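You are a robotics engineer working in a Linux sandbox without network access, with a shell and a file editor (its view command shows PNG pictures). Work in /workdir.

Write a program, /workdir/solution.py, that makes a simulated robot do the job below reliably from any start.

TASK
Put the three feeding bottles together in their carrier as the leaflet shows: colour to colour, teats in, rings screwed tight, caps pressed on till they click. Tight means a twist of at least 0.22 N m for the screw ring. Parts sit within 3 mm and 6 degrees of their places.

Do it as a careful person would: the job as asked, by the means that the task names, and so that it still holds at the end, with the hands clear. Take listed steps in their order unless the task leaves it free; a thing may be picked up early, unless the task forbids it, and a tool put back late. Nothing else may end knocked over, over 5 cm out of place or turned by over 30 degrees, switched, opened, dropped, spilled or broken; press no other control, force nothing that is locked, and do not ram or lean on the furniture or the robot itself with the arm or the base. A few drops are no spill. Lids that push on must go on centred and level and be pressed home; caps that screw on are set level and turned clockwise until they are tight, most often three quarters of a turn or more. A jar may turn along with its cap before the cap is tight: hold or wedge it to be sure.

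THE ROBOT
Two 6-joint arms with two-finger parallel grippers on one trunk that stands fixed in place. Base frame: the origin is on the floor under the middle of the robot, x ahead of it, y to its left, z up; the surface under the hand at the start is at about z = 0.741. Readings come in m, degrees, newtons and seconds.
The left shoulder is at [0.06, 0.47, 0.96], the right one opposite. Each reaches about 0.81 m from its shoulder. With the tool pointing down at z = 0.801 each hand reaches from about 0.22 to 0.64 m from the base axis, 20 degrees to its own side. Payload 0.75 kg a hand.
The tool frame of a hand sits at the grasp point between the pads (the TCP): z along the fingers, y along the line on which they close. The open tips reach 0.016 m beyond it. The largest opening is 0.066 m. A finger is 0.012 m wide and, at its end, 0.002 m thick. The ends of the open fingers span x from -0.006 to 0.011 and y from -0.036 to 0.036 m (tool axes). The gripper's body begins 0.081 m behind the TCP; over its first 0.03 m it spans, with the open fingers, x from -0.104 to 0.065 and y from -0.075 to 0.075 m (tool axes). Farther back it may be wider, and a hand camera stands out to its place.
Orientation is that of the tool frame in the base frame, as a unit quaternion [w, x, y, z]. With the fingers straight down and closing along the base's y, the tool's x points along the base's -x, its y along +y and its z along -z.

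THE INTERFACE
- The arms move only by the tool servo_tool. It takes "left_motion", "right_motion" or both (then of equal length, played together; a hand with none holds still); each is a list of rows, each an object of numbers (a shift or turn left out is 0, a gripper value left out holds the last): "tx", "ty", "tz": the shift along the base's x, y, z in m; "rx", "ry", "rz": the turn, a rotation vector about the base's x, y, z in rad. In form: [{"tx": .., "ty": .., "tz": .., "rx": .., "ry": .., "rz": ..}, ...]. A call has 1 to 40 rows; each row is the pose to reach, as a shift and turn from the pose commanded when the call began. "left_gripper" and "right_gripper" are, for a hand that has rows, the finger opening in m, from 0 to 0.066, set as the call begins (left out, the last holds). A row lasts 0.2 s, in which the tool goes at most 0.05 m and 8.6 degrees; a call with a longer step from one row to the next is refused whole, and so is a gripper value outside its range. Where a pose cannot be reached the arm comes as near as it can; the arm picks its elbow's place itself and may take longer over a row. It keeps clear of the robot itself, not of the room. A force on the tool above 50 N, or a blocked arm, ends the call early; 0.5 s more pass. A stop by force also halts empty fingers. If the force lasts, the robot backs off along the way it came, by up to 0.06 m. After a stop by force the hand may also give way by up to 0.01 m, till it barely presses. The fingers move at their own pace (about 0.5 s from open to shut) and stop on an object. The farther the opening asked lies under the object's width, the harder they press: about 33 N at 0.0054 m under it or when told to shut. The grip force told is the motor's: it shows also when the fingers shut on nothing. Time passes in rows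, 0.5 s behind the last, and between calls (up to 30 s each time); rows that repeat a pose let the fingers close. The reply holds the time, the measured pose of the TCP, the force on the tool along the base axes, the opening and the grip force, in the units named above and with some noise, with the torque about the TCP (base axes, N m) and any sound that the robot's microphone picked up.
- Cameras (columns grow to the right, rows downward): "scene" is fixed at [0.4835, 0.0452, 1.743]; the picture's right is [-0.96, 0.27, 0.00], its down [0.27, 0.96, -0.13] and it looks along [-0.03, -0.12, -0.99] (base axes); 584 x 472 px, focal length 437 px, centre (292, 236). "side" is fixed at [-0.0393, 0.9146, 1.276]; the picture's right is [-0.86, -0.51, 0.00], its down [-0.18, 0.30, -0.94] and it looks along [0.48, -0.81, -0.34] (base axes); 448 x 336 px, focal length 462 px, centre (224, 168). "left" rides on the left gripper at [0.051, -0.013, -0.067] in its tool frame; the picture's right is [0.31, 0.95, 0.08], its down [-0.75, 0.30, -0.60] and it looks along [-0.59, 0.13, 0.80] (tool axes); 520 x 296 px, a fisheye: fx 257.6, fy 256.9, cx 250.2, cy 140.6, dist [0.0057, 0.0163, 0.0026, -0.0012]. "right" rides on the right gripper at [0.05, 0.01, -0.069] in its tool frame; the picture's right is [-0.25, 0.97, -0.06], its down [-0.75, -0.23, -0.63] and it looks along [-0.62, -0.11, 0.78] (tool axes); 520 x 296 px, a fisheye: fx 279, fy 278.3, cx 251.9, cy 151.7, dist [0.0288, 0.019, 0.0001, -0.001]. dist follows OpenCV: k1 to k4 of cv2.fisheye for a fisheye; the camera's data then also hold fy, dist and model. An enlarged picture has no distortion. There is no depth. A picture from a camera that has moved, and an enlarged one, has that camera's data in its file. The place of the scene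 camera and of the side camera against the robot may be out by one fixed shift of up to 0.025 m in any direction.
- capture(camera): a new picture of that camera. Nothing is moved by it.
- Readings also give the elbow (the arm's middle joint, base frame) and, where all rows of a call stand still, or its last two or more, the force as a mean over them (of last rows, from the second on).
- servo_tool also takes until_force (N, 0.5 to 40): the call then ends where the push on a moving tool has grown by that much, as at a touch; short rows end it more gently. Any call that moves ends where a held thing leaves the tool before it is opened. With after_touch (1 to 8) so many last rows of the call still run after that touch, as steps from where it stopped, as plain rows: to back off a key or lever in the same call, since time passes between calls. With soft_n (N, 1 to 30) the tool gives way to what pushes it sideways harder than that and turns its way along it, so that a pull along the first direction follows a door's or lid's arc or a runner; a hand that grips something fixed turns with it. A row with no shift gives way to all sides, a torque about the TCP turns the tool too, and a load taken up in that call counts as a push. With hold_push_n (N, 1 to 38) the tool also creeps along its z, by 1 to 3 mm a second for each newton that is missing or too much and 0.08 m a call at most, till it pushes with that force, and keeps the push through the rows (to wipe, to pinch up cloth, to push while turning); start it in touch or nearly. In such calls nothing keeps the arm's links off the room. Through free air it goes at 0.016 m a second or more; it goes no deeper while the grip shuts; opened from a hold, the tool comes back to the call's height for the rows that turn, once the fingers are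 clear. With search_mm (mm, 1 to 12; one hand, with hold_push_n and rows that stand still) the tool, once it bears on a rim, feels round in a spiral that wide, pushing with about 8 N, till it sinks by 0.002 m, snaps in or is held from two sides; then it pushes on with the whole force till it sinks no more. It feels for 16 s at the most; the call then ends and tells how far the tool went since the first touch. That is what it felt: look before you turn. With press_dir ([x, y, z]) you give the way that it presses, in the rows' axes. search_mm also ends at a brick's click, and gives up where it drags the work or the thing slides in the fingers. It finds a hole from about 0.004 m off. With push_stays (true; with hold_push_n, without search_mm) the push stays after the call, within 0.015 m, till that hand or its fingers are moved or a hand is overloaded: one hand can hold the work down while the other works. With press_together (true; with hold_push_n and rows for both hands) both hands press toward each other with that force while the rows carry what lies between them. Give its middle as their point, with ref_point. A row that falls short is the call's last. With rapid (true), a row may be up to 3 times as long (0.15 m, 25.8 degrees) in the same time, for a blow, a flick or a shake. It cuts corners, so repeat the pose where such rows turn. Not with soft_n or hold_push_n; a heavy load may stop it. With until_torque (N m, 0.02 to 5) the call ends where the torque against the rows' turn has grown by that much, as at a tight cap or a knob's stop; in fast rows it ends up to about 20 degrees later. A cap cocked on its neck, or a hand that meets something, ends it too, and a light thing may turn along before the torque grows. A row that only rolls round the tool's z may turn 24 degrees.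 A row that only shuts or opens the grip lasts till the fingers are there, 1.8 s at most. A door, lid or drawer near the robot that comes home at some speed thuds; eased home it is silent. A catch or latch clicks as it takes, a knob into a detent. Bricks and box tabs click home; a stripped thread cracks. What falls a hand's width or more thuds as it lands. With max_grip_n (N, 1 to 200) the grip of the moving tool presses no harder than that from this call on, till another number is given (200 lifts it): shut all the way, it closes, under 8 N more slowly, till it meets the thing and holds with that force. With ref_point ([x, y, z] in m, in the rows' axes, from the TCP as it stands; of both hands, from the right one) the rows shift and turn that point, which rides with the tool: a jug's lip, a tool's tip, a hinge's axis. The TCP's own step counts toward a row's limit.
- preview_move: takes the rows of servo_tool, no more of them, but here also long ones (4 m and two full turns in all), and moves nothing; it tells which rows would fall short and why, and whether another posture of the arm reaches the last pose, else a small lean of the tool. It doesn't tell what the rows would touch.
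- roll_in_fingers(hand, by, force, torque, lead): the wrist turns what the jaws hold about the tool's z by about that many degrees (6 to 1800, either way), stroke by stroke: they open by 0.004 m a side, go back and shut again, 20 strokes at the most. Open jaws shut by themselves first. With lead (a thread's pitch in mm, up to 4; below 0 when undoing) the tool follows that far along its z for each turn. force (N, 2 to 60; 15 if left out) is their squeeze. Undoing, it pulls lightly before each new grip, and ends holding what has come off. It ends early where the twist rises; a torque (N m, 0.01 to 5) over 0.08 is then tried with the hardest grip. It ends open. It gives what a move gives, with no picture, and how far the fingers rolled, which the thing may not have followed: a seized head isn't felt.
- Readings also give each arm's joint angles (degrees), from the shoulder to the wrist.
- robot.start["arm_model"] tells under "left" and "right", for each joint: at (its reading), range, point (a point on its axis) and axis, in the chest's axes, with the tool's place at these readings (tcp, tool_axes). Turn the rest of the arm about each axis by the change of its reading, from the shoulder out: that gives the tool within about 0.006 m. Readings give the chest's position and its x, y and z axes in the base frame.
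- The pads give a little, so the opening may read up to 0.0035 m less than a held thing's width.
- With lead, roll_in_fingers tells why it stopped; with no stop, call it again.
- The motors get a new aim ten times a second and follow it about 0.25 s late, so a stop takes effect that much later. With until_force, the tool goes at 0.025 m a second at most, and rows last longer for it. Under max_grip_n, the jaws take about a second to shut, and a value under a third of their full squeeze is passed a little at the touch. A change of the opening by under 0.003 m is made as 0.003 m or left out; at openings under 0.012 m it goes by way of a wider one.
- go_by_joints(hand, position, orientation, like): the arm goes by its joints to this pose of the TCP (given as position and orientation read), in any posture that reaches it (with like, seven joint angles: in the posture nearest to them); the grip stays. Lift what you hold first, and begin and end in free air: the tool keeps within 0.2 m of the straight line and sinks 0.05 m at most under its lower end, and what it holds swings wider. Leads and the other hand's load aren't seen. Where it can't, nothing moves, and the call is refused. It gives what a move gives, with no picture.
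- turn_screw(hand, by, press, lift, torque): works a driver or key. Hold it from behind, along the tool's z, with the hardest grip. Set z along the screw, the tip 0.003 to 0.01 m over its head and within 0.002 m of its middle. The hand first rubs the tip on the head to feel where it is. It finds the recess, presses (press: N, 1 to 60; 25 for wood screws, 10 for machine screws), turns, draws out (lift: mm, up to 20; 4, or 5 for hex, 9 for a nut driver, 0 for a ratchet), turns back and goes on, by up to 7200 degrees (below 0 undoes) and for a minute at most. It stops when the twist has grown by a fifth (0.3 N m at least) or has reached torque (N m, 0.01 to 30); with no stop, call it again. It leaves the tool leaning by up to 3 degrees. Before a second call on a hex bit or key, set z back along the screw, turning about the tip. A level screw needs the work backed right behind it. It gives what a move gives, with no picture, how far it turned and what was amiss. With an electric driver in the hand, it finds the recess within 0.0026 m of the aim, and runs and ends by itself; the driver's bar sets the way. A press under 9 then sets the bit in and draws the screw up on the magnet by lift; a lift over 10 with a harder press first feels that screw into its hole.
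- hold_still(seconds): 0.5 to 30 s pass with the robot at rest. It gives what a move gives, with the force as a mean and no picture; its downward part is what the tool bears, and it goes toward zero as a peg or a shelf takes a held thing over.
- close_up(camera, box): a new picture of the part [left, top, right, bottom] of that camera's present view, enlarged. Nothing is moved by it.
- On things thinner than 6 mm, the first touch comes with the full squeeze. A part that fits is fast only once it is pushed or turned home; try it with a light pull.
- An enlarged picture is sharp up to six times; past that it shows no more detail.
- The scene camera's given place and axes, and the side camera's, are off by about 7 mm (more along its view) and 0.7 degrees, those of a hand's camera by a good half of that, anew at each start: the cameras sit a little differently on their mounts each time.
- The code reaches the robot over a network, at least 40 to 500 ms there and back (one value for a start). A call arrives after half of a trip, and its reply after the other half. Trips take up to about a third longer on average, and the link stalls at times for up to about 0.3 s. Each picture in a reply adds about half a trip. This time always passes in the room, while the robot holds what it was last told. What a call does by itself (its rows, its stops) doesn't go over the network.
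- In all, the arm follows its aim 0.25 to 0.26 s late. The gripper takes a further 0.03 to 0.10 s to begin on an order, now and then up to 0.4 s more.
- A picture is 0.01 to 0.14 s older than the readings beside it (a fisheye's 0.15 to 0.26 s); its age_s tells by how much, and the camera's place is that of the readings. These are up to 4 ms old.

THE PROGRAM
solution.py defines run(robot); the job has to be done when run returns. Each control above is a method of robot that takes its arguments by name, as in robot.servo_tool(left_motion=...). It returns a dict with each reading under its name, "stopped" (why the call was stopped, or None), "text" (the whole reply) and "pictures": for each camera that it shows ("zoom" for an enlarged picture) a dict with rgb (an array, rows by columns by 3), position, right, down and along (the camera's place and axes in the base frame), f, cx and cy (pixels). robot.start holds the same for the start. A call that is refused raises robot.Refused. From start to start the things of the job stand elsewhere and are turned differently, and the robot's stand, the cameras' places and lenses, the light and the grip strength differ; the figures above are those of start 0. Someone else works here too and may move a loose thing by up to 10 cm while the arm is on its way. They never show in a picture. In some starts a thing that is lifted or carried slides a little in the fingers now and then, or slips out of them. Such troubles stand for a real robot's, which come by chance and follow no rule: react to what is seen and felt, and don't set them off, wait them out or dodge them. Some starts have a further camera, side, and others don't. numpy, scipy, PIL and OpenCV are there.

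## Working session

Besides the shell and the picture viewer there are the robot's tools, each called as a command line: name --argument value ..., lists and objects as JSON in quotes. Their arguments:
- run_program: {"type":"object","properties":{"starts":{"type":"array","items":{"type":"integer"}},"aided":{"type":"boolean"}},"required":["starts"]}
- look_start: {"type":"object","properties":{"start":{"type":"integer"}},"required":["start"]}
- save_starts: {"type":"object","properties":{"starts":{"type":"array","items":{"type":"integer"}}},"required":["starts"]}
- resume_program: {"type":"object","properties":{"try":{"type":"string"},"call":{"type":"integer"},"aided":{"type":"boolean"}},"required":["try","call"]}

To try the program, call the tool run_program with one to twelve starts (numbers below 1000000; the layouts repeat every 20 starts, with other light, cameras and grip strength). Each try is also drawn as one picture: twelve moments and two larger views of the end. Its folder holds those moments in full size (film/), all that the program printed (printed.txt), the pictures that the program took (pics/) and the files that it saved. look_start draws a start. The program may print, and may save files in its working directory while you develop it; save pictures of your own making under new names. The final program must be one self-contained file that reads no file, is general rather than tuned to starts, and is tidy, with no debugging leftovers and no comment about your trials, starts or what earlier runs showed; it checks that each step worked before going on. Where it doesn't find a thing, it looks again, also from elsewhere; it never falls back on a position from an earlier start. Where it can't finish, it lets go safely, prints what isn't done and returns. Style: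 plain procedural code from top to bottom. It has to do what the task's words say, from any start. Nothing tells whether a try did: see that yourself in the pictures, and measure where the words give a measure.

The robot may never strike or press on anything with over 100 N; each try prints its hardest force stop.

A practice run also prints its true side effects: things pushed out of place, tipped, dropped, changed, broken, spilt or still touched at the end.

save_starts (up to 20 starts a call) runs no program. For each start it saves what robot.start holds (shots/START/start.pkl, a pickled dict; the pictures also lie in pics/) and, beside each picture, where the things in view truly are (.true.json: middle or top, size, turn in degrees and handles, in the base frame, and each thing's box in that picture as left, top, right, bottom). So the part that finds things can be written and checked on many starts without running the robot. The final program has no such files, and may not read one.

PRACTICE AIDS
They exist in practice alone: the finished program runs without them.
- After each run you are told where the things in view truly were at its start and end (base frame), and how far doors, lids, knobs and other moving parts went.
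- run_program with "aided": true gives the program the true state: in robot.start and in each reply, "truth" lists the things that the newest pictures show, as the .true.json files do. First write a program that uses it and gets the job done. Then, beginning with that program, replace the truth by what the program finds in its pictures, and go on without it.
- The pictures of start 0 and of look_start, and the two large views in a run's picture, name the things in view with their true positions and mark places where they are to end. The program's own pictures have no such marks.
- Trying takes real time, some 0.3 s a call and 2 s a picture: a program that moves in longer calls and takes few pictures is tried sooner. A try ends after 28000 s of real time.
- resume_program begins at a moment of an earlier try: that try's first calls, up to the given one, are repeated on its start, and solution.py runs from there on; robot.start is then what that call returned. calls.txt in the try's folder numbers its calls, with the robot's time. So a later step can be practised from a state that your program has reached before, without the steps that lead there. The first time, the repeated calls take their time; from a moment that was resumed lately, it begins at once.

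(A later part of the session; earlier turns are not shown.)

```bash
cd /workdir && cat src/p1_base.py src/p2_shapes.py src/p3_fit.py src/p4_survey.py src/p5_calib.py
```

```text
"""Puts three feeding bottles together in their carrier: bottles, teats, screw rings, caps.

Poses are 4 x 4 matrices in the table's frame: the base's axes, with heights counted from the table top.
Where the arms and cameras truly stand in that frame is measured from the pictures.
"""

from itertools import permutations, product
from types import SimpleNamespace as Record

import cv2
import numpy as np
from numpy.linalg import inv, norm
from scipy.spatial.transform import Rotation

X, Y, Z = np.eye(3)
MM = 0.001
DEG = np.pi / 180
ROUGH_BASE = -0.741 * Z

# The joints: how far each trails its command, how well the force reading tells that, and its sag per m of reach.
JOINTS = [0, 1, 3, 4, 5, 6]
JOINT_LAG = np.array([0.14, 0.78, 0.38, 0.13, 0.18, 0.19]) * DEG
JOINT_LAG_DOUBT = np.array([0.4, 0.35, 0.25, 0.2, 0.2, 0.5]) * DEG
JOINT_REVERSAL = np.array([0.04, 0.12, 0.1, 0.1, 0.1, 0.1]) * DEG
JOINT_SAG = np.array([0.0, -2.4, -0.7, 0.0, 0.0, 0.0]) * DEG
FREE_STIFFNESS = np.array([80.0, 90.0, 90.0, 40.0, 40.0, 15.0])
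LOADED_STIFFNESS = np.array([300.0, 330.0, 550.0, 100.0, 100.0, 15.0])

# Where the fingertips bear on a thing, in the tool's frame.
PAD = np.array([3, 0, 13]) * MM
WIDE_OPEN = 0.066


class Setback(Exception):
    """A step didn't work; its text tells what was seen or felt."""


# ---------------------------------------------------------------- poses

def shift(offset):
    """The pose (or poses) that shifts by the offset."""
    offset = np.asarray(offset, float)
    pose = np.tile(np.eye(4), offset.shape[:-1] + (1, 1))
    pose[..., :3, 3] = offset
    return pose


def turn(axis, angle=1.0):
    """The pose (or poses) that turns by the rotation vector axis * angle."""
    vector = np.asarray(angle, float)[..., None] * axis
    pose = shift(np.zeros(vector.shape))
    pose[..., :3, :3] = Rotation.from_rotvec(vector.reshape(-1, 3)).as_matrix().reshape(vector.shape + (3,))
    return pose


def twist(values):
    """The pose (or poses) from a shift, a rotation vector and, where given, stretches along x, y and z."""
    pose = shift(values[..., :3]) @ turn(values[..., 3:6])
    pose[..., :values.shape[-1] - 6] *= 1 + values[..., None, 6:]
    return pose


def unstretched(pose):
    return pose / np.r_[norm(pose[:3, :3], axis=0), 1]


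def untwist(pose):
    return np.concatenate([pose[..., :3, 3], Rotation.from_matrix(pose[..., :3, :3]).as_rotvec()], -1)


def apply(pose, points):
    """Points (n x 3) as moved by a pose, or by each of several poses."""
    return points @ np.swapaxes(pose[..., :3, :3], -1, -2) + pose[..., None, :3, 3]


def raised(pose, height):
    return shift(height * Z) @ pose


def lean(pose):
    """The angle between a pose's z axis and the vertical."""
    return np.arccos(np.clip(pose[..., 2, 2], -1, 1))


def bearing(vector):
    return np.arctan2(vector[..., 1], vector[..., 0])


def on_the_table(pose):
    return shift(pose[:3, 3] * [1, 1, 0]) @ turn(Z, bearing(pose[:3, 0]))


def dot(first, second):
    return np.einsum("...i,...i", first, second)


def unit(vectors):
    return vectors / norm(vectors, axis=-1, keepdims=True)


def grid(*values):
    """Every combination of the values, as one flat array for each argument."""
    return [axis.ravel() for axis in np.meshgrid(*values, indexing="ij")]


# ---------------------------------------------------------------- arms

def read_pose(reading, side):
    pose = shift(reading[side + "_position"])
    pose[:3, :3] = Rotation.from_quat(np.roll(reading[side + "_orientation"], -1)).as_matrix()
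    return pose


def told_camera_pose(picture):
    pose = shift(picture["position"])
    axes = np.column_stack([picture["right"], picture["down"], picture["along"]])
    pose[:3, :3] = Rotation.from_matrix(axes).as_matrix()
    return pose


def make_arm(start, side):
    """An arm's measures. Its errors are: six joint offsets, the base's shift, the camera's shift and turn."""
    model = start["arm_model"][side]
    _, shoulder, elbow, _, wrist, _ = np.array(model["point"])[JOINTS]
    upper = elbow - shoulder
    outward = turn(Z, bearing(wrist - shoulder))[:3, 0]
    return Record(
        side=side, shoulder=shoulder + start["chest position"],
        upper=norm(upper), fore=norm(wrist - elbow), hand=norm(model["tcp"] - wrist),
        crook=np.arctan2(upper @ outward, upper[2]) - model["at"][1] * DEG,
        limits=np.array(model["range"])[JOINTS] * DEG,
        mount=inv(read_pose(start, side)) @ told_camera_pose(start["pictures"][side]),
        errors=None, mounted=False, lagging=np.zeros(6), lead=np.zeros(6), ordered=np.zeros(3),
        held=None, hold=None, width=0.0)


def forward(arm, joints):
    q = np.moveaxis(joints, -1, 0)
    return (shift(arm.shoulder) @ turn(Z, q[0]) @ turn(Y, q[1] + arm.crook) @ shift(arm.upper * Z)
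            @ turn(Y, q[2] - arm.crook) @ shift(arm.fore * Z)
            @ turn(Z, q[3]) @ turn(Y, q[4]) @ turn(Z, q[5]) @ shift(arm.hand * Z))


def backward(arm, pose):
    wrist = pose[..., :3, 3] - arm.hand * pose[..., :3, 2] - arm.shoulder
    cosine = ((wrist ** 2).sum(-1) - arm.upper ** 2 - arm.fore ** 2) / (2 * arm.upper * arm.fore)
    bend = np.arccos(np.clip(cosine, -1, np.cos(6 * DEG)))
    pitch = (np.arctan2(norm(wrist[..., :2], axis=-1), wrist[..., 2])
             - np.arctan2(arm.fore * np.sin(bend), arm.upper + arm.fore * np.cos(bend)))
    rest = inv(turn(Z, bearing(wrist)) @ turn(Y, pitch + bend)) @ pose
    return np.stack([bearing(wrist), pitch - arm.crook, bend + arm.crook, bearing(rest[..., :3, 2]),
                     lean(rest), np.arctan2(rest[..., 2, 1], -rest[..., 2, 0])], -1)


def true_pose(arm, joints):
    """Where the tool truly is at these joint readings."""
    return shift(ROUGH_BASE + arm.errors[6:9]) @ forward(arm, joints + arm.errors[:6])


def joints_for(arm, pose):
    """The joint readings at which the tool truly has this pose."""
    return backward(arm, shift(-ROUGH_BASE - arm.errors[6:9]) @ pose) - arm.errors[:6]


def joints_now(job, arm):
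    return backward(arm, read_pose(job.reading, arm.side))


def tool_now(job, arm):
    return true_pose(arm, joints_now(job, arm))


def other_arm(job, arm):
    return job.arms[arm.side == "left"]


def gap_now(job, arm):
    return job.reading[arm.side + "_finger_gap"]


def strain(arm, pose):
    """How awkward a tool pose is: 0 when easy, 1 with the arm nearly straight, infinite out of reach."""
    joints = joints_for(arm, pose)
    bend = joints[..., 2] - arm.crook
    within = ((joints > arm.limits[:, 0] + 1.5 * DEG) & (joints < arm.limits[:, 1] - 1.5 * DEG)).all(-1)
    usable = within & (bend > 22 * DEG) & (bend < 152 * DEG) & (joints[..., 4] > 15 * DEG)
    return np.where(usable, np.clip((62 * DEG - bend) / (40 * DEG), 0, 1) ** 2, np.inf)


# ---------------------------------------------------------------- moving

def servo(job, arm, steps, gap=None, **options):
    """One servo_tool call; each step is a shift and a rotation vector from the commanded pose."""
    names = ("tx", "ty", "tz", "rx", "ry", "rz")
    options[arm.side + "_motion"] = [dict(zip(names, map(float, step))) for step in steps]
    if gap is not None:
        options[arm.side + "_gripper"] = float(gap)
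    job.reading = job.robot.servo_tool(**options)
    job.sounds += job.reading.get("heard") or ""
    arm.ordered = arm.ordered + steps[-1][:3]
    if arm.held:
        pose = tool_now(job, arm) @ arm.hold
        arm.held.pose = on_the_table(pose) if arm.held is job.carrier else pose
    return job.reading


def lead_under(arm, joints, point, wrench):
    """How far the joints' command is ahead of them when they bear a force and torque at a point of the tool."""
    poses = forward(arm, joints + 1e-5 * np.eye(7, 6)) @ shift(point)
    lead = -(steps_from(poses[6], poses[:6]) / 1e-5) @ wrench / FREE_STIFFNESS
    free = np.clip(lead, -1.5 * JOINT_LAG, 1.5 * JOINT_LAG)
    return free + (lead - free) * FREE_STIFFNESS / LOADED_STIFFNESS


def command_lead(job, arm, joints):
    """How far the joints' command is ahead of them now, from their last movement and the motors' torque."""
    force = job.reading.get(arm.side + "_mean force", job.reading[arm.side + "_wrist_force"])
    felt = lead_under(arm, joints, -arm.hand * Z, np.concatenate([force, job.reading[arm.side + "_torque"]]))
    return np.clip(arm.lead, felt - JOINT_LAG_DOUBT, felt + JOINT_LAG_DOUBT)


def steps_from(origin, poses):
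    """Shifts and rotation vectors, in base axes, that lead from one pose to others."""
    steps = untwist(poses @ inv(origin))
    steps[..., :3] = poses[..., :3, 3] - origin[..., :3, 3]
    return steps


def path_through(arm, corners, pace):
    """Tool poses along straight lines through the corners, one a row, easing in and out."""
    corners = np.array(corners)
    joints = joints_for(arm, corners)
    legs = steps_from(corners[:-1], corners[1:])
    swing = np.maximum(norm(legs[:, 3:], axis=1), abs(np.diff(joints[:, 5])))
    marks = np.cumsum(np.r_[0, np.maximum(norm(legs[:, :3], axis=1), 0.28 * swing) + 1e-6])
    way = [marks[-1]]
    while way[0] > 0:
        way.insert(0, way[0] - min(pace, 1 * MM + 1.2 * (marks[-1] - way[0]), 8 * MM + 0.5 * way[0]))
    between = np.column_stack([np.interp(way[1:], marks, column) for column in np.c_[joints, corners[:, :3, 3]].T])
    path = true_pose(arm, between[:, :6])
    path[:, :3, 3] = between[:, 6:]
    return path


def move(job, arm, goals, pace=0.04, push=0.0, **options):
    """Takes the tool through the goals, leading each joint by its lag. False if the move was stopped."""
    joints = joints_now(job, arm)
    commands = [joints + command_lead(job, arm, joints)]
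    pushing = lead_under(arm, joints, PAD, np.r_[push * Z, 0, 0, 0])
    for target in joints_for(arm, path_through(arm, [true_pose(arm, joints), *goals], pace)):
        arm.lagging = np.clip(arm.lagging + (target - joints) / JOINT_REVERSAL, -1, 1)
        joints = target
        arm.lead = np.where(abs(pushing) > JOINT_LAG, pushing, arm.lagging * JOINT_LAG)
        command = target + arm.lead
        step = steps_from(forward(arm, commands[-1]), forward(arm, command))
        rows = int(max(norm(step[:3]) / 0.047, norm(step[3:]) / (8.3 * DEG))) + 1
        commands.extend(np.linspace(commands[-1], command, rows + 1)[1:])
    commands = np.array(commands + commands[-1:])
    wrists = (forward(arm, commands) @ shift(-arm.hand * Z))[:, :2, 3] - arm.shoulder[:2]
    poses = forward(arm, commands + np.outer(norm(wrists, axis=1), JOINT_SAG))
    for first in range(0, len(poses) - 1, 40):
        if servo(job, arm, steps_from(poses[first], poses[first + 1:first + 41]), **options)["stopped"]:
            arm.lagging = arm.lead = np.zeros(6)
            return False
    return True


def go(job, arm, goals, pace=0.04, **options):
    """A move that has to run to its end."""
    if not move(job, arm, goals, pace, **options):
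        raise Setback(f"the {arm.side} arm was stopped: {job.reading['stopped']}")


def relax(job, arm):
    """Takes the strain out of an arm that is in touch with something, so that it won't spring when it lets go."""
    joints = joints_now(job, arm)
    servo(job, arm, [steps_from(forward(arm, joints + command_lead(job, arm, joints)), forward(arm, joints))])
    arm.lagging = arm.lead = np.zeros(6)


def set_gap(job, arm, gap, force=200):
    servo(job, arm, np.zeros((1, 6)), gap, max_grip_n=force)


# ---------------------------------------------------------------- shapes

COLOURS = ("pink", "blue", "green")
LIGHT = X
TINTS = {"pink": np.array([0, 1.0, -0.09]), "blue": np.array([0, -0.14, -0.99]),
         "green": np.array([0, -0.74, 0.67]), "yellow": np.array([0, 0.14, 0.99]),
         "brown": np.array([0, 0.45, 0.89]), "white": np.zeros(3)}
POCKET_PITCH = 78.1


def loop(height, half, corner=None, stretch=0.0):
    """Points round a level circle, or round a square (stretched along x) with round corners; given in mm."""
    corner = half if corner is None else corner
    outward = turn(Z, np.arange(3.75, 360, 7.5) * DEG)[:, :3, 0]
    return (np.sign(outward) * [half - corner + stretch, half - corner, 0] + corner * outward + height * Z) * MM


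def make_shape(profile, contrast, marks=(), stretch=0.0, cut_off=False):
    """A body from its loops, bottom to top. A contrast tells how much lighter and how much more of its own
    colour the inside of an edge is; a mark is a further loop that shows, with its contrast and any other tint.
    A mark at the very bottom shows only from below."""
    here = np.array([loop(*row, stretch=stretch) for row in profile])
    there = np.roll(here, -1, 1)
    walls = np.cross(there[1:] - here[:-1], here[1:] - there[:-1])
    lid = np.broadcast_to(Z, here[:1].shape)
    faces = np.concatenate([-lid, walls, walls[-1:] if cut_off else lid])
    starts, ends, lefts, rights = (np.concatenate(pair).reshape(-1, 3) for pair in (
        (here, here[:-1]), (there, here[1:]), (faces[1:], np.roll(walls, 1, 1)), (faces[:-1], walls)))
    heights, halves, corners = np.array([(row[0], row[1], row[-1]) for row in profile]).T * MM
    dense = np.vstack([*np.linspace(starts, ends, 30), *(mark[0] for mark in marks)])
    skin = dense[np.unique(np.round(dense / (6 * MM)), axis=0, return_index=True)[1]]
    return Record(heights=heights, halves=halves, corners=corners, stretch=stretch * MM, height=heights[-1],
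                  radius=norm(starts[:, :2], axis=1).max(), angular=(corners < halves).any(),
                  skin=skin, starts=starts, ends=ends, lefts=lefts, rights=rights, contrast=contrast, marks=marks)


SHAPES = {
    "tray": make_shape([(0, 101.5, 9), (11.4, 101.5, 9), (11.5, 97.5, 5)], (-0.7, 0.5), stretch=23.5),
    "carrier": make_shape(
        [(0, 42.3, 14.6), (34.7, 42.3, 14.6), (36, 41, 13.3)], (0.5, 0), stretch=77.4,
        marks=[(loop(36, half, 0.565 * half) + (place - 1) * POCKET_PITCH * MM * X, (0, 0), sign * TINTS[colour])
               for place, colour in enumerate(COLOURS) for half, sign in ((33.8, 1.8), (28.7, -1.8))]),
    "bottle": make_shape(
        [(0, 23.4, 12.5), (3, 26, 14), (70.6, 26, 14), (76, 24.7, 15), (81, 21.9, 19), (84, 20), (97, 20)], (0.5, 0.5),
        marks=[(loop(97, 20), (1, 0), 0), (loop(97, 16.9), (-1, 0), 0),
               (loop(30, 26, 14), (0, 1.5), 0), (loop(40, 26, 14), (0, -1.5), 0)]),
    "teat": make_shape(
        [(0, 14.2), (6.6, 15.2), (6.7, 19.9), (8.6, 19.9), (8.7, 15.9), (13, 15.9), (19, 14.3), (24, 10.6), (27, 5.7),
         (34, 5.7), (37, 6), (40.5, 4.5), (42, 2)], (0.5, 0.8)),
    "ring": make_shape(
        [(0, 25.6), (14, 25.6), (15, 24.4), (15.1, 21.8), (20, 21.8), (21, 20.5)], (0.1, 1),
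        marks=[(loop(21, 16.2), (-1, 0), 0), (loop(0, 20.3)[::-1], (-1, 0), 0)]),
    "cap": make_shape(
        [(0, 24.7), (19, 24.3), (29.8, 21), (36, 12.9), (38, 1.5)], (0.3, 0.7),
        marks=[(loop(7.1, 24.7), (0.5, -1.5), 0), (loop(0, 22)[::-1], (-1, 0), 0)]),
    "finger": make_shape([(0, 1, 0.2), (97, 17.6, 0.2)], (-1, 0), stretch=2),
< truncated lines 341-676 >
...re outside the nearest of some things that stand on the table."""
    return np.min([np.ones(points.shape[:-1]),
                   *(distance_to_thing(job, thing, points * [1, 1, 0] + 6 * MM * Z) for thing in things)], axis=0)


def floor_at(job, points):
    return TRAY_FLOOR * (distance_to_feet(job, job.trays, points) < 0)


def missing(job, kind=None):
    return [thing for thing in [job.carrier, *job.parts] if thing not in job.things and kind in (None, thing.kind)]


def map_table(view):
    """What the cells of the table's plane show. Bare table is bluish, or part of the largest patch without edges."""
    spots = pixels(view, CELLS)
    seen = in_picture(view, spots) & (CELLS[..., 0] > STAND_EDGE[0])
    rgb = sample(cv2.GaussianBlur(np.float32(view.rgb) / 255, (0, 0), 1), spots) * seen[..., None] + 0.02
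    rgb /= np.median(rgb[rgb.min(-1) >= np.percentile(rgb.min(-1), 98)], axis=0)
    steps = cv2.morphologyEx(rgb, cv2.MORPH_GRADIENT, np.ones((3, 3))).max(-1)
    calm = patch_areas(smoothed(seen & (steps < 0.07), cv2.MORPH_OPEN, 0.03))
    coolness = np.log(rgb[..., 1] * rgb[..., 2] / rgb[..., 0] ** 2) * (rgb.max(-1) > 0.2)
    blue = smoothed(coolness > 0.35 * max(np.median(coolness[calm == calm.max()]), 0.2), cv2.MORPH_OPEN, 0.01)
    return Record(seen=seen, bare=patch_areas(blue | (calm == calm.max())) > 0.01, calm=calm > 0.01,
                  edges=steps > 0.1, pale=rgb.min(-1) > 0.55)


def mark_busy_cells(job, table):
    """Adds to the map the leaflet's cells, and those that are worth a closer look."""
    known = distance_to_feet(job, job.trays + [job.carrier] * (job.carrier.pose is not None), CELLS) < 0.02
    beyond = smoothed(~table.bare & ~known, cv2.MORPH_OPEN, 0.13)
    table.leaflet = patch_areas(smoothed(beyond & table.pale & ~table.calm, cv2.MORPH_OPEN, 0.01)) > 0.01
    edges = smoothed(table.edges & ~smoothed(beyond, cv2.MORPH_DILATE, 0.05), cv2.MORPH_CLOSE, 0.04)
    table.busy = smoothed(smoothed(edges, cv2.MORPH_OPEN, 0.035) | known, cv2.MORPH_DILATE, 0.04) & table.seen
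    for thing in [job.carrier, *job.parts]:
        if thing.pose is not None and (thing.tumbled or thing not in job.things):
            around = norm(CELLS - middle_of(job, thing) * [1, 1, 0], axis=-1) < 0.13
            table.busy |= around & table.seen & ~table.calm & ~table.leaflet


def off_centre(view, points):
    return abs(pixels(view, points) / view.extent - 0.5).max(-1)


def best_view(views, thing):
    return min(views, key=lambda view: off_centre(view, thing.pose[None, :3, 3]))


def look_from_above(job):
    """Maps the table and finds the trays on it, in the scene camera's whole picture."""
    job.overview = view = make_view(job, job.robot.capture(camera="scene")["pictures"]["scene"])
    job.table = map_table(view)
    view.cells = CELLS[::2, ::2][(smoothed(job.table.bare, cv2.MORPH_CLOSE, 0.4) & ~job.table.bare)[::2, ::2]]
    found = search(job, [view], make_thing("tray", "brown", None), 2, 0)
    job.trays = (found + [tray for tray in job.trays if not overlaps(job, tray, found)])[:2]
    mark_busy_cells(job, job.table)


def enlarged_views(job):
    """Enlarged views of the scene camera, which share the table's busy cells among them."""
    whole, cells, views = job.overview, CELLS[job.table.busy], []
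    half = whole.extent / whole.extent.min() * min(0.2 * whole.focus[0] / whole.pose[2, 3], whole.extent.min() / 2)
    left = np.clip(pixels(whole, cells[::7]), 0.2 * half, whole.extent - 0.2 * half)
    while len(left) > 8 and len(views) < 6:
        middles = np.clip(left[::3], half, whole.extent - half)
        margins = (abs(left - middles[:, None]) / half).max(-1)
        best = np.argmax(np.clip(1 - (margins / 0.85) ** 4, 0, 1).sum(1))
        box = [int(side) for side in np.r_[middles[best] - half, middles[best] + half]]
        views.append(make_view(job, job.robot.close_up(camera="scene", box=box)["pictures"]["zoom"]))
        left = left[margins[best] > 0.85]
    margins = np.array([off_centre(view, cells) for view in views])
    for view, margin in zip(views, margins):
        view.cells = cells[margin <= np.minimum(margins.min(0), 0.5)]
    return views


def any_attitude(kind):
    """All the ways in which a part may stand or lie."""
    return np.vstack([STANDING[kind], *(ALL_ROUND[::(24 if angle > 170 else 1 if kind == "bottle" else 2)]
                                        @ turn(Y, angle * DEG) for angle in TUMBLED_LEANS[kind])])


def unexplained(job, view):
    """A mask of the picture without the things that have been found."""
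    mask = np.ones(view.lab.shape, np.float32)
    for thing in job.things:
        spots = pixels(view, job.size * thing.shape.starts, thing.pose)
        if in_picture(view, spots).any():
            cv2.fillConvexPoly(mask, cv2.convexHull(spots.astype(np.int32)), (0, 0, 0))
    return cv2.erode(mask, None, iterations=4)


def likely_poses(job, view, pattern):
    """Scores a shape's outline, in each attitude, over the view's cells; gives the best pose of each patch."""
    eye, probe, tray = view.pose[:3, 3], copy_of(pattern, None), pattern.kind == "tray"
    attitudes = any_attitude(probe.kind) if probe.tumbled else STANDING[probe.kind] / np.r_[3 * [job.size ** tray], 1]
    slopes = unexplained(job, view) ** (not tray) * slopes_of(
        view, max(probe.shape.radius / 35, (2 + probe.tumbled) * MM) * view.focus[0] / eye[2])
    patches = np.floor(view.cells / max(0.045, probe.shape.radius)) @ [1, 1000, 0]
    for patch, probe.pose in product(np.unique(patches), resting(job, probe, attitudes)):
        middle = middle_of(job, probe)
        cells = view.cells[patches == patch]
        places = cells + (eye - cells) * middle[2] / eye[2] - middle
        poses = shift(places + np.outer(floor_at(job, places + middle) * (not tray), Z)) @ probe.pose
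        probe.pose = poses[len(poses) // 2]
        line = outline(job, view, probe, [probe], 32 + 8 * len(probe.shape.marks))
        if line.share > 0.4:
            scores = likeness(job, view, line, poses, slopes) / len(line.points)
            yield Record(score=scores.max(), pose=poses[scores.argmax()], view=view)


def overlaps(job, thing, others):
    return sum(distance_to_thing(job, other, middle_of(job, thing)[None])[0] < 8 * MM for other in others)


def try_guess(job, view, probe, size_doubt):
    """Fits a guess, which also tells how much larger than thought the thing is. A tray keeps its own measures,
    and a part that has tumbled may lean on something."""
    tray = probe.kind == "tray"
    frame = shift(middle_of(job, probe) * [1, 1, probe.tumbled]) @ turn(Z, bearing(probe.pose[:3, 1]))
    doubt = [3, 3, 5, 9, 12, 10, 0, 0, 0] if probe.tumbled else [3, 3, 0, 0, 0, 10, 3 * tray, 3 * tray, 0]
    lines = fit(job, view, [probe], frame, np.c_[spread_of(doubt), size_doubt * GROWTH])
    probe.view, probe.support = view, sum(line.support * min(1, line.share / 0.6) for line in lines)
    probe.larger = norm(probe.pose[:3, 2])
    probe.pose = probe.pose if tray else unstretched(probe.pose)
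    return probe


def search(job, views, pattern, count, size_doubt, least=SURE_SUPPORT):
    """Looks all over the views for so many things like the pattern."""
    guesses = [guess for view in views for guess in likely_poses(job, view, pattern)]
    taken, tried, found = job.things * (pattern.kind != "tray"), [], []
    for guess in sorted(guesses, key=lambda guess: -guess.score):
        probe = copy_of(pattern, guess.pose)
        certain = [other for other in tried if other.support > CERTAIN_SUPPORT]
        if len(certain) == count or len(tried) == 15 * count + 25 * probe.tumbled:
            break
        if not overlaps(job, probe, taken + certain) and overlaps(job, probe, tried) < 3 + 12 * probe.tumbled:
            tried.append(try_guess(job, guess.view, probe, size_doubt))
    for probe in sorted(tried, key=lambda probe: -probe.support):
        probe.ok = not overlaps(job, probe, found)  #D
        ruled_out = found + job.false_finds * bool(probe.support < CERTAIN_SUPPORT and probe.kind in TUMBLED_LEANS)
        if len(found) < count and probe.support > least and not overlaps(job, probe, ruled_out):
            found.append(probe)
    print('  ', pattern.kind, ' '.join('%.2f#%d' % (p.support, tried.index(p)) for p in found), 'next %.2f' % max([p.support for p in tried if p.ok and not any(p is f for f in found)] + [0]), end='')  #D
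    return found


def colour_match(job, thing, colour):
    """How much of this colour a thing shows in the view in which it was found."""
    spots = pixels(thing.view, job.size * thing.shape.skin * [0.85, 0.85, 1], thing.pose)
    return np.median(sample(thing.view.lab, spots[None])[0], axis=0) @ TINTS[colour]


def find_unmoved(job, views):
    """Adds to the job's things the missing parts that still lie where they were."""
    for part in missing(job):
        if part.pocket and part.pose is not None and not (part.aboard or part.tumbled):
            probe = try_guess(job, best_view(views, part), copy_of(part, part.pose), 0)
            print(' %s %.2f' % (part.kind[0], probe.support), end='')  #D
            if probe.support > GOOD_SUPPORT and not overlaps(job, probe, job.things):
                part.pose = probe.pose
                job.things.append(part)


def find_missing(job, views, wanted):
    """Searches for missing parts of one kind, tells them apart by colour and adds them to the job's things.
    Once the hands are at work, a part that isn't found may have tumbled."""
    kind = wanted[0].kind
    pattern = make_thing(kind, PLAIN.get(kind, "white") if wanted[1:] else wanted[0].colour, None)
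    pattern.tumbled = any(part.tumbled for part in wanted)
    found = search(job, views, pattern, len(wanted), 0 if job.calibrations else 0.012)
    order = max(permutations(wanted, len(found)), key=lambda order: sum(
        colour_match(job, probe, part.colour) for probe, part in zip(found, order)))
    set_poses(order, [probe.pose for probe in found])
    job.things += order
    for part in wanted:
        part.tumbled = pattern.tumbled or bool(job.calibrations and part not in order)


# ---------------------------------------------------------------- calibration

ARM_DOUBTS = np.r_[np.array([1, 1, 1, 2.5, 2.5, 2.5]) * DEG, np.array([6, 6, 10]) * MM,
                   np.repeat([0.3 * MM, 0.25 * DEG], 3)]
SCENE_DOUBTS = np.repeat([15 * MM, 0.6 * DEG], 3)
SLACK_DOUBTS = np.repeat([0.4 * MM, 0.12 * DEG], 3)


def camera_flow(job, view, frame):
    """How a view's camera shifts and turns, in a frame, with each of the job's errors and with its own slack."""
    columns, back = [], inv(camera_pose(job, view)) @ frame
    for errors in (job.errors, view.slack):
        for index in range(len(errors)):
            errors[index] += 1e-5
            columns.append(inv(frame) @ camera_pose(job, view) @ back)
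            errors[index] -= 1e-5
    return untwist(np.array(columns)).T / 1e-5


def note_sightings(job, view, reach):
    lines = outlines(job, view, job.things, 60)
    for line in lines:
        find_edges(job, view, line, reach)
    view.sightings = [line for line in lines if line.support > 0.3 and line.share > 0.25]


def adjust(job, views):
    """Least squares over all views for the errors of arms and cameras, the things' places and their size."""
    things = list({id(line.thing): line.thing for view in views for line in view.sightings}.values())
    first_thing = len(job.errors) + 6 * len(views)
    doubts = np.r_[ARM_DOUBTS, ARM_DOUBTS, SCENE_DOUBTS, np.tile(SLACK_DOUBTS, len(views)),
                   np.full(3 * len(things) + 1, 0.1)]
    for leeway in (12, 6, 3, 2):
        values = np.concatenate([job.errors, *(view.slack for view in views), np.zeros(3 * len(things) + 1)])
        matrix, pull = np.diag(doubts ** -2), -values / doubts ** 2
        for number, view in enumerate(views):
            for line in view.sightings:
                links = np.zeros((7, len(doubts)))
                links[:6, np.r_[:len(job.errors), len(job.errors) + 6 * number + np.arange(6)]] = -view.flow
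                column = first_thing + 3 * things.index(line.thing)
                links[:2, column:column + 2] = np.eye(2)
                links[:6, column + 2] = np.r_[np.cross(line.thing.pose[:3, 3], Z), Z] * line.thing.shape.angular
                links[6, -1] = 1
                flow = np.c_[edge_flow(job, view, line, np.eye(4), np.eye(6)),
                             edge_flow(job, view, line, line.thing.pose, GROWTH)]
                misses, weights = edge_misses(job, view, line, leeway)
                matrix += links.T @ (flow.T * weights @ flow) @ links
                pull += links.T @ (flow.T * weights @ misses)
        job.covariance = inv(matrix)
        change, slacks, places, (growth,) = np.split(job.covariance @ pull, [len(job.errors), first_thing, -1])
        job.errors += change
        job.size += growth
        for view, slack in zip(views, slacks.reshape(-1, 6)):
            view.slack += slack
            view.pose = camera_pose(job, view)
        for thing, (x, y, angle) in zip(things, places.reshape(-1, 3)):
            thing.pose = shift([x, y, 0]) @ thing.pose @ turn(Z, angle)


def mount_camera(job, arm, views):
    """Corrects where a hand's camera sits by where its views show the fingertips."""
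    corrections = []
    for view in views:
        tips = fingers(job, view.pose @ inv(arm.mount), view.gap, "fingertip")
        expected = tips[0].pose
        if support_of(fit(job, view, tips, view.pose, spread_of([3, 3, 8, 0.3, 0.3, 0.3]))) > GOOD_SUPPORT:
            corrections.append(untwist(inv(view.pose) @ expected @ inv(tips[0].pose) @ view.pose))
    if len(corrections) < 3:
        raise Setback(f"the {arm.side} hand's camera doesn't show the fingertips")
    print('<%d %s>' % (len(corrections), np.std(corrections, 0)[:3] * 1000), end='')  #D
    arm.mount, arm.mounted = arm.mount @ twist(np.median(corrections, axis=0)), True


def register(job, view):
    """Lines a hand's view up with all the things, within what is still in doubt; tells whether that worked."""
    frame = view.pose = camera_pose(job, view)
    count = len(job.errors)
    flow = (camera_flow(job, view, frame) - camera_flow(job, job.overview, frame))[:, :count]
    spread = np.linalg.cholesky(flow @ job.covariance[:count, :count] @ flow.T + np.diag(3 * SLACK_DOUBTS) ** 2)
    places = [thing.pose for thing in job.things]
    lines = fit(job, view, job.things, frame, spread)
    view.slack = untwist(inv(frame) @ places[0] @ inv(job.things[0].pose) @ frame)
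    set_poses(job.things, places)
    view.pose = camera_pose(job, view)
    view.flow = camera_flow(job, view, np.eye(4))
    note_sightings(job, view, 4)
    print('[%d/%d %.0f]' % (len(view.sightings), sum(line.share > 0.25 for line in lines), norm(view.slack[:3] + np.cross(view.slack[3:], .2 * Z)) * 1000), end='')  #D
    return len(view.sightings) >= max(1, 0.6 * sum(line.share > 0.25 for line in lines))
```

```bash
cd /workdir && cat src/p7_find.py src/p9_job.py; ls runs/053_start436 runs/053_start436/pics | head -120
```

```text
# ---------------------------------------------------------------- finding everything

PARKINGS = np.array([55, 88, 0, 50]) * DEG
# Looks over the table with a hand: share of the way from the parts to the carrier, tilt out and aside, roll, range.
OVERLOOKS = ((0.3, 0, 0, 0, 0.22), (0.6, 0, 0, -100, 0.22), (0.6, -15, 20, -30, 0.22), (0.3, 30, 0, 0, 0.22),
             (0.3, 15, -20, 40, 0.24), (0.6, 0, 0, 110, 0.22), (0.6, 30, 20, -20, 0.28), (0.3, 0, -20, -60, 0.3))
CARRIER_LOOKS = ((1, 0, 0, 0, 0.22), (1, 20, -15, -70, 0.24), (1, 0, 0, -150, 0.22), (1, -10, 20, 60, 0.24),
                 (1, 0, 0, 130, 0.28))


def park(job, arm, angle=PARKINGS[0]):
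    """Draws the hand back to beside its shoulder."""
    inward = turn(Z, -np.sign(arm.shoulder[1]) * angle)
    pose = shift(ROUGH_BASE + arm.shoulder) @ inward @ shift([0.17, 0, 0.03]) @ turn(Y, np.pi)
    if norm((tool_now(job, arm) - pose)[:3, 3]) > 0.05:
        travel(job, arm, pose, WIDE_OPEN)


def make_way_for(job, arm):
    park(job, other_arm(job, arm))


def overlooks(job, arm, things, looks):
    """Views of the hand's camera from all sides over these things and the carrier."""
    make_way_for(job, arm)
    halves = np.array_split([thing.pose[:3, 3] * [1, 1, 0] for thing in things], min(2, len(things)))
    for number, (share, tilt, aside, roll, distance) in enumerate(looks):
        aim = (1 - share) * halves[number * len(halves) // len(looks)].mean(0) + share * job.carrier.pose[:3, 3]
        attitude = (turn(Z, bearing(aim - arm.shoulder)) @ turn(X, aside * DEG) @ turn(Y, np.pi - tilt * DEG)
                    @ turn(Z, roll * DEG))
        ahead = apply(arm.mount, np.outer(np.arange(distance, 1, 0.01), [0, -0.25, 1]))
        tools = shift(aim + 0.02 * Z) @ attitude @ shift(-ahead)
        travel(job, arm, within_reach(arm, tools[np.argmax(tools[:, 2, 3] > 0.17)]), WIDE_OPEN)
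        view = hand_view(job, arm)
        cells = CELLS[(norm(CELLS - aim, axis=-1) < 0.25) & ~job.table.leaflet]
        view.cells = cells[in_picture(view, pixels(view, cells))]
        yield view


def looks_around(job):
    """Sets of views to search in: the scene camera's with the arms parked one way or another, then the hands'."""
    for angle in PARKINGS:
        for arm in job.arms:
            park(job, arm, angle)
        look_from_above(job)
        if len(job.trays) == 2 or angle == PARKINGS[-1]:
            yield enlarged_views(job)
    for arm in job.arms:
        known = [thing for thing in missing(job) if thing.pose is not None] or job.things
        if arm.mounted and not arm.held:
            yield from ([view] for view in overlooks(job, arm, known, OVERLOOKS))


def guess_size(job, views):
    """A first measure of how large the things are, against their shapes."""
    for kind, doubt in (("ring", 0.05), ("carrier", 0.02)):
        found = search(job, views, make_thing(kind, "white", None), len(missing(job, kind)), doubt)
        job.size *= np.mean([probe.larger for probe in found] or [1])


def cargo(job):
    return [part for part in job.parts if part.aboard]


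def align_carrier(job, view):
    """Fits the carrier together with the parts aboard, each taken to be on its place; returns their support."""
    for part in cargo(job):
        part.pose = place_of(job, part)
    return refit(job, view, [job.carrier, *cargo(job)], job.carrier.pose,
                 [4, 4, 0, 0, 0, 2], [15, 15, 0, 0, 0, 10])


def carrier_guesses(job, views):
    """Poses in which the carrier may stand: where it was, and then where a search finds it."""
    if job.carrier.pose is not None:
        yield job.carrier.pose
    for probe in search(job, views, job.carrier, 1, 0.012, FAIR_SUPPORT):
        yield probe.pose


def find_carrier(job, views):
    """Adds the carrier and the parts aboard to the job's things, if the views show them."""
    for job.carrier.pose in carrier_guesses(job, views):
        if align_carrier(job, best_view(views, job.carrier)) > SURE_SUPPORT:
            job.things += [job.carrier, *cargo(job)]
            return


def survey(job):
    """Finds anew everything that isn't in a hand; returns the views that it took."""
    if resumed(job): return  #D
    seen = []
    for views in looks_around(job):
        if not seen:
            job.things = [arm.held for arm in job.arms if arm.held]
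        if not (seen or job.calibrations):
            guess_size(job, views)
        seen += views
        if missing(job, "carrier"):
            find_carrier(job, views)
        find_unmoved(job, views)
        for kind in ("ring", "teat", "bottle", "cap"):
            if missing(job, kind):
                find_missing(job, views, missing(job, kind))
        print(' missing', [(t.kind, t.colour) for t in missing(job)])  #D
        if not missing(job):
            break
    if missing(job, "carrier"):
        raise Setback("the carrier is nowhere to be seen")
    if len(job.calibrations) < 2 and not cargo(job):
        job.leaflet = leaflet_points(job)
    return seen


def calibrate(job, views, looks):
    """Measures where the scene camera and each arm that has work to do truly stand, from a survey's views and from
    looks with the hands. The views of earlier calibrations count too, with the things where they stood then."""
    for view in views:
        view.flow = camera_flow(job, view, np.eye(4))
        note_sightings(job, view, 3)
    adjust(job, job.views + views)
    for arm in job.arms:
        own = parts_near(job, arm)
        hand_views = list(overlooks(job, arm, own, looks)) if own else []
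        if own and not arm.mounted:
            mount_camera(job, arm, hand_views)
        for view in hand_views:
            if register(job, view):
                views.append(view)
                adjust(job, job.views + views)
        if 2 * sum(view.arm is arm for view in views) < len(hand_views):
            raise Setback(f"the {arm.side} hand's pictures don't match the scene camera's")
    for reach in (3, 2):
        for view in views:
            note_sightings(job, view, reach)
        adjust(job, job.views + views)
    landmarks = {id(thing): copy_of(thing, thing.pose) for thing in job.things}
    for view in views:
        view.rgb = view.lab = None
        for line in view.sightings:
            line.thing = landmarks[id(line.thing)]
    job.views += views
    job.calibrations.append(looks)
    note_calibration(job)  #D


# ---------------------------------------------------------------- the job

MOST_SETBACKS = 24


def make_job(robot):
    job = Record(robot=robot, reading=robot.start, chance=np.random.default_rng(0), sounds="", retries=0,
                 arms=[make_arm(robot.start, side) for side in ("left", "right")],
                 errors=np.zeros(36), size=1.0, views=[], calibrations=[], things=[], trays=[], false_finds=[],
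                 leaflet=np.zeros((0, 3)), carrier=make_thing("carrier", "white", None),
                 parts=[make_thing(kind, PLAIN.get(kind, colour), None, colour)
                        for kind, colour in product(("bottle", "teat", "ring", "cap"), COLOURS)])
    job.arms[0].errors, job.arms[1].errors, job.scene_errors = np.split(job.errors, [15, 30])
    return job


def fit_part(job, part):
    """Puts one part on its place and makes it fast. One that is nowhere on the table may have fallen on its place."""
    if part not in job.things:
        part.pose, part.aboard, part.tumbled = seat_of(job, part), True, False
        job.things.append(part)
    if not (part.aboard and (part.turned or clicked(job) or sits_right(job, upright_arm(job, part), part))):
        arm = fetch(job, part)
        put_on(job, arm, part)
        if not sits_right(job, arm, part):
            raise Setback(f"the {name_of(part)} sits askew")
    part.pose = place_of(job, part)
    if part.kind == "ring" and not is_tight(part):
        screw_tight(job, part)
        survey(job)
    if part.kind == "cap":
        press_home(job, part)
    part.done, job.sounds, job.retries = True, "", 0


def work(job):
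    """Finds the things and does what is left to do, in the leaflet's order."""
    if OVERLOOKS not in job.calibrations:
        calibrate(job, survey(job), OVERLOOKS)
    views = survey(job)
    if CARRIER_LOOKS not in job.calibrations:
        note_step(job, 'carrier')  #D
        for bearable in (0.5, 0.7, 1):
            if work_cost(job, job.carrier.pose[None])[0] > bearable:
                bring_carrier_near(job)
                views = survey(job)
        calibrate(job, views, CARRIER_LOOKS)
    for part in job.parts:
        if not part.done:
            note_step(job, name_of(part))  #D
            fit_part(job, part)


def back_off(job):
    """Takes the hands out of touch; a hand keeps a thing only if its fingers still show that it is there."""
    for arm in job.arms:
        if arm.held and gap_now(job, arm) < GRIPS[arm.held.kind].least:
            job.things.remove(arm.held)
            arm.held.tumbled, arm.held = True, None
        if arm.held is job.carrier:
            arm.held = None
        tool = tool_now(job, arm)
        if tool[2, 3] < 0.2:
            relax(job, arm)
            if not arm.held:
                set_gap(job, arm, min(gap_now(job, arm) + 0.02, WIDE_OPEN))
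            move(job, arm, [within_reach(arm, raised(tool, 0.04))], 2 * CREEP)


def let_go(job):
    """Puts down what the hands still hold, and takes them clear."""
    for arm in job.arms:
        try:
            if arm.held:
                set_down(job, arm)
            park(job, arm)
        except (Setback, job.robot.Refused) as setback:
            print(f"While clearing the {arm.side} hand: {setback}")


def run(robot):
    job = make_job(robot)
    job = resume(job)  #D
    for _ in range(MOST_SETBACKS):
        try:
            work(job)
            break
        except (Setback, robot.Refused) as setback:
            print(f"Setback: {setback}")
            if note_setback(job): break  #D
            job.retries += 1
            back_off(job)
    let_go(job)
    undone = [name_of(part) for part in job.parts if not part.done]
    print("Not done: " + ", ".join(undone) if undone else "All three bottles are put together.")
runs/053_start436:
calls.txt
f006.jpg
f046.jpg
f082.jpg
f084.jpg
f089.jpg
f091.jpg
f096.jpg
f1005.jpg
f1007.jpg
f1013.jpg
f1042.jpg
f1051.jpg
f106.jpg
f1089.jpg
f111.jpg
f113.jpg
f115.jpg
f120.jpg
f122.jpg
f127.jpg
f139.jpg
f144.jpg
f146.jpg
f148.jpg
f153.jpg
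f155.jpg
f160.jpg
f171.jpg
f176.jpg
f178.jpg
f180.jpg
f185.jpg
f195.jpg
f197.jpg
f202.jpg
f204.jpg
f210.jpg
f217.jpg
f222.jpg
f224.jpg
f226.jpg
f231.jpg
f233.jpg
f238.jpg
f245.jpg
f250.jpg
f252.jpg
f254.jpg
f259.jpg
f261.jpg
f269.jpg
f276.jpg
f281.jpg
f283.jpg
f285.jpg
f290.jpg
f292.jpg
f297.jpg
f303.jpg
f308.jpg
f310.jpg
f335.jpg
f377.jpg
f398.jpg
f424.jpg
f426.jpg
f431.jpg
f433.jpg
f438.jpg
f446.jpg
f451.jpg
f454.jpg
f478.jpg
f520.jpg
f541.jpg
f581.jpg
f583.jpg
f588.jpg
f590.jpg
f595.jpg
f602.jpg
f607.jpg
f609.jpg
f633.jpg
f674.jpg
f693.jpg
f710.jpg
f720.jpg
f728.jpg
f730.jpg
f743.jpg
f772.jpg
f781.jpg
f814.jpg
f823.jpg
f862.jpg
f871.jpg
f911.jpg
f919.jpg
f955.jpg
f964.jpg
film
film.png
job069.pkl
job080.pkl
job1003.pkl
job1007.pkl
job1034.pkl
job1042.pkl
job1081.pkl
job1089.pkl
job111.pkl
job144.pkl
job176.pkl
job222.pkl
job250.pkl
job281.pkl
job422.pkl
```

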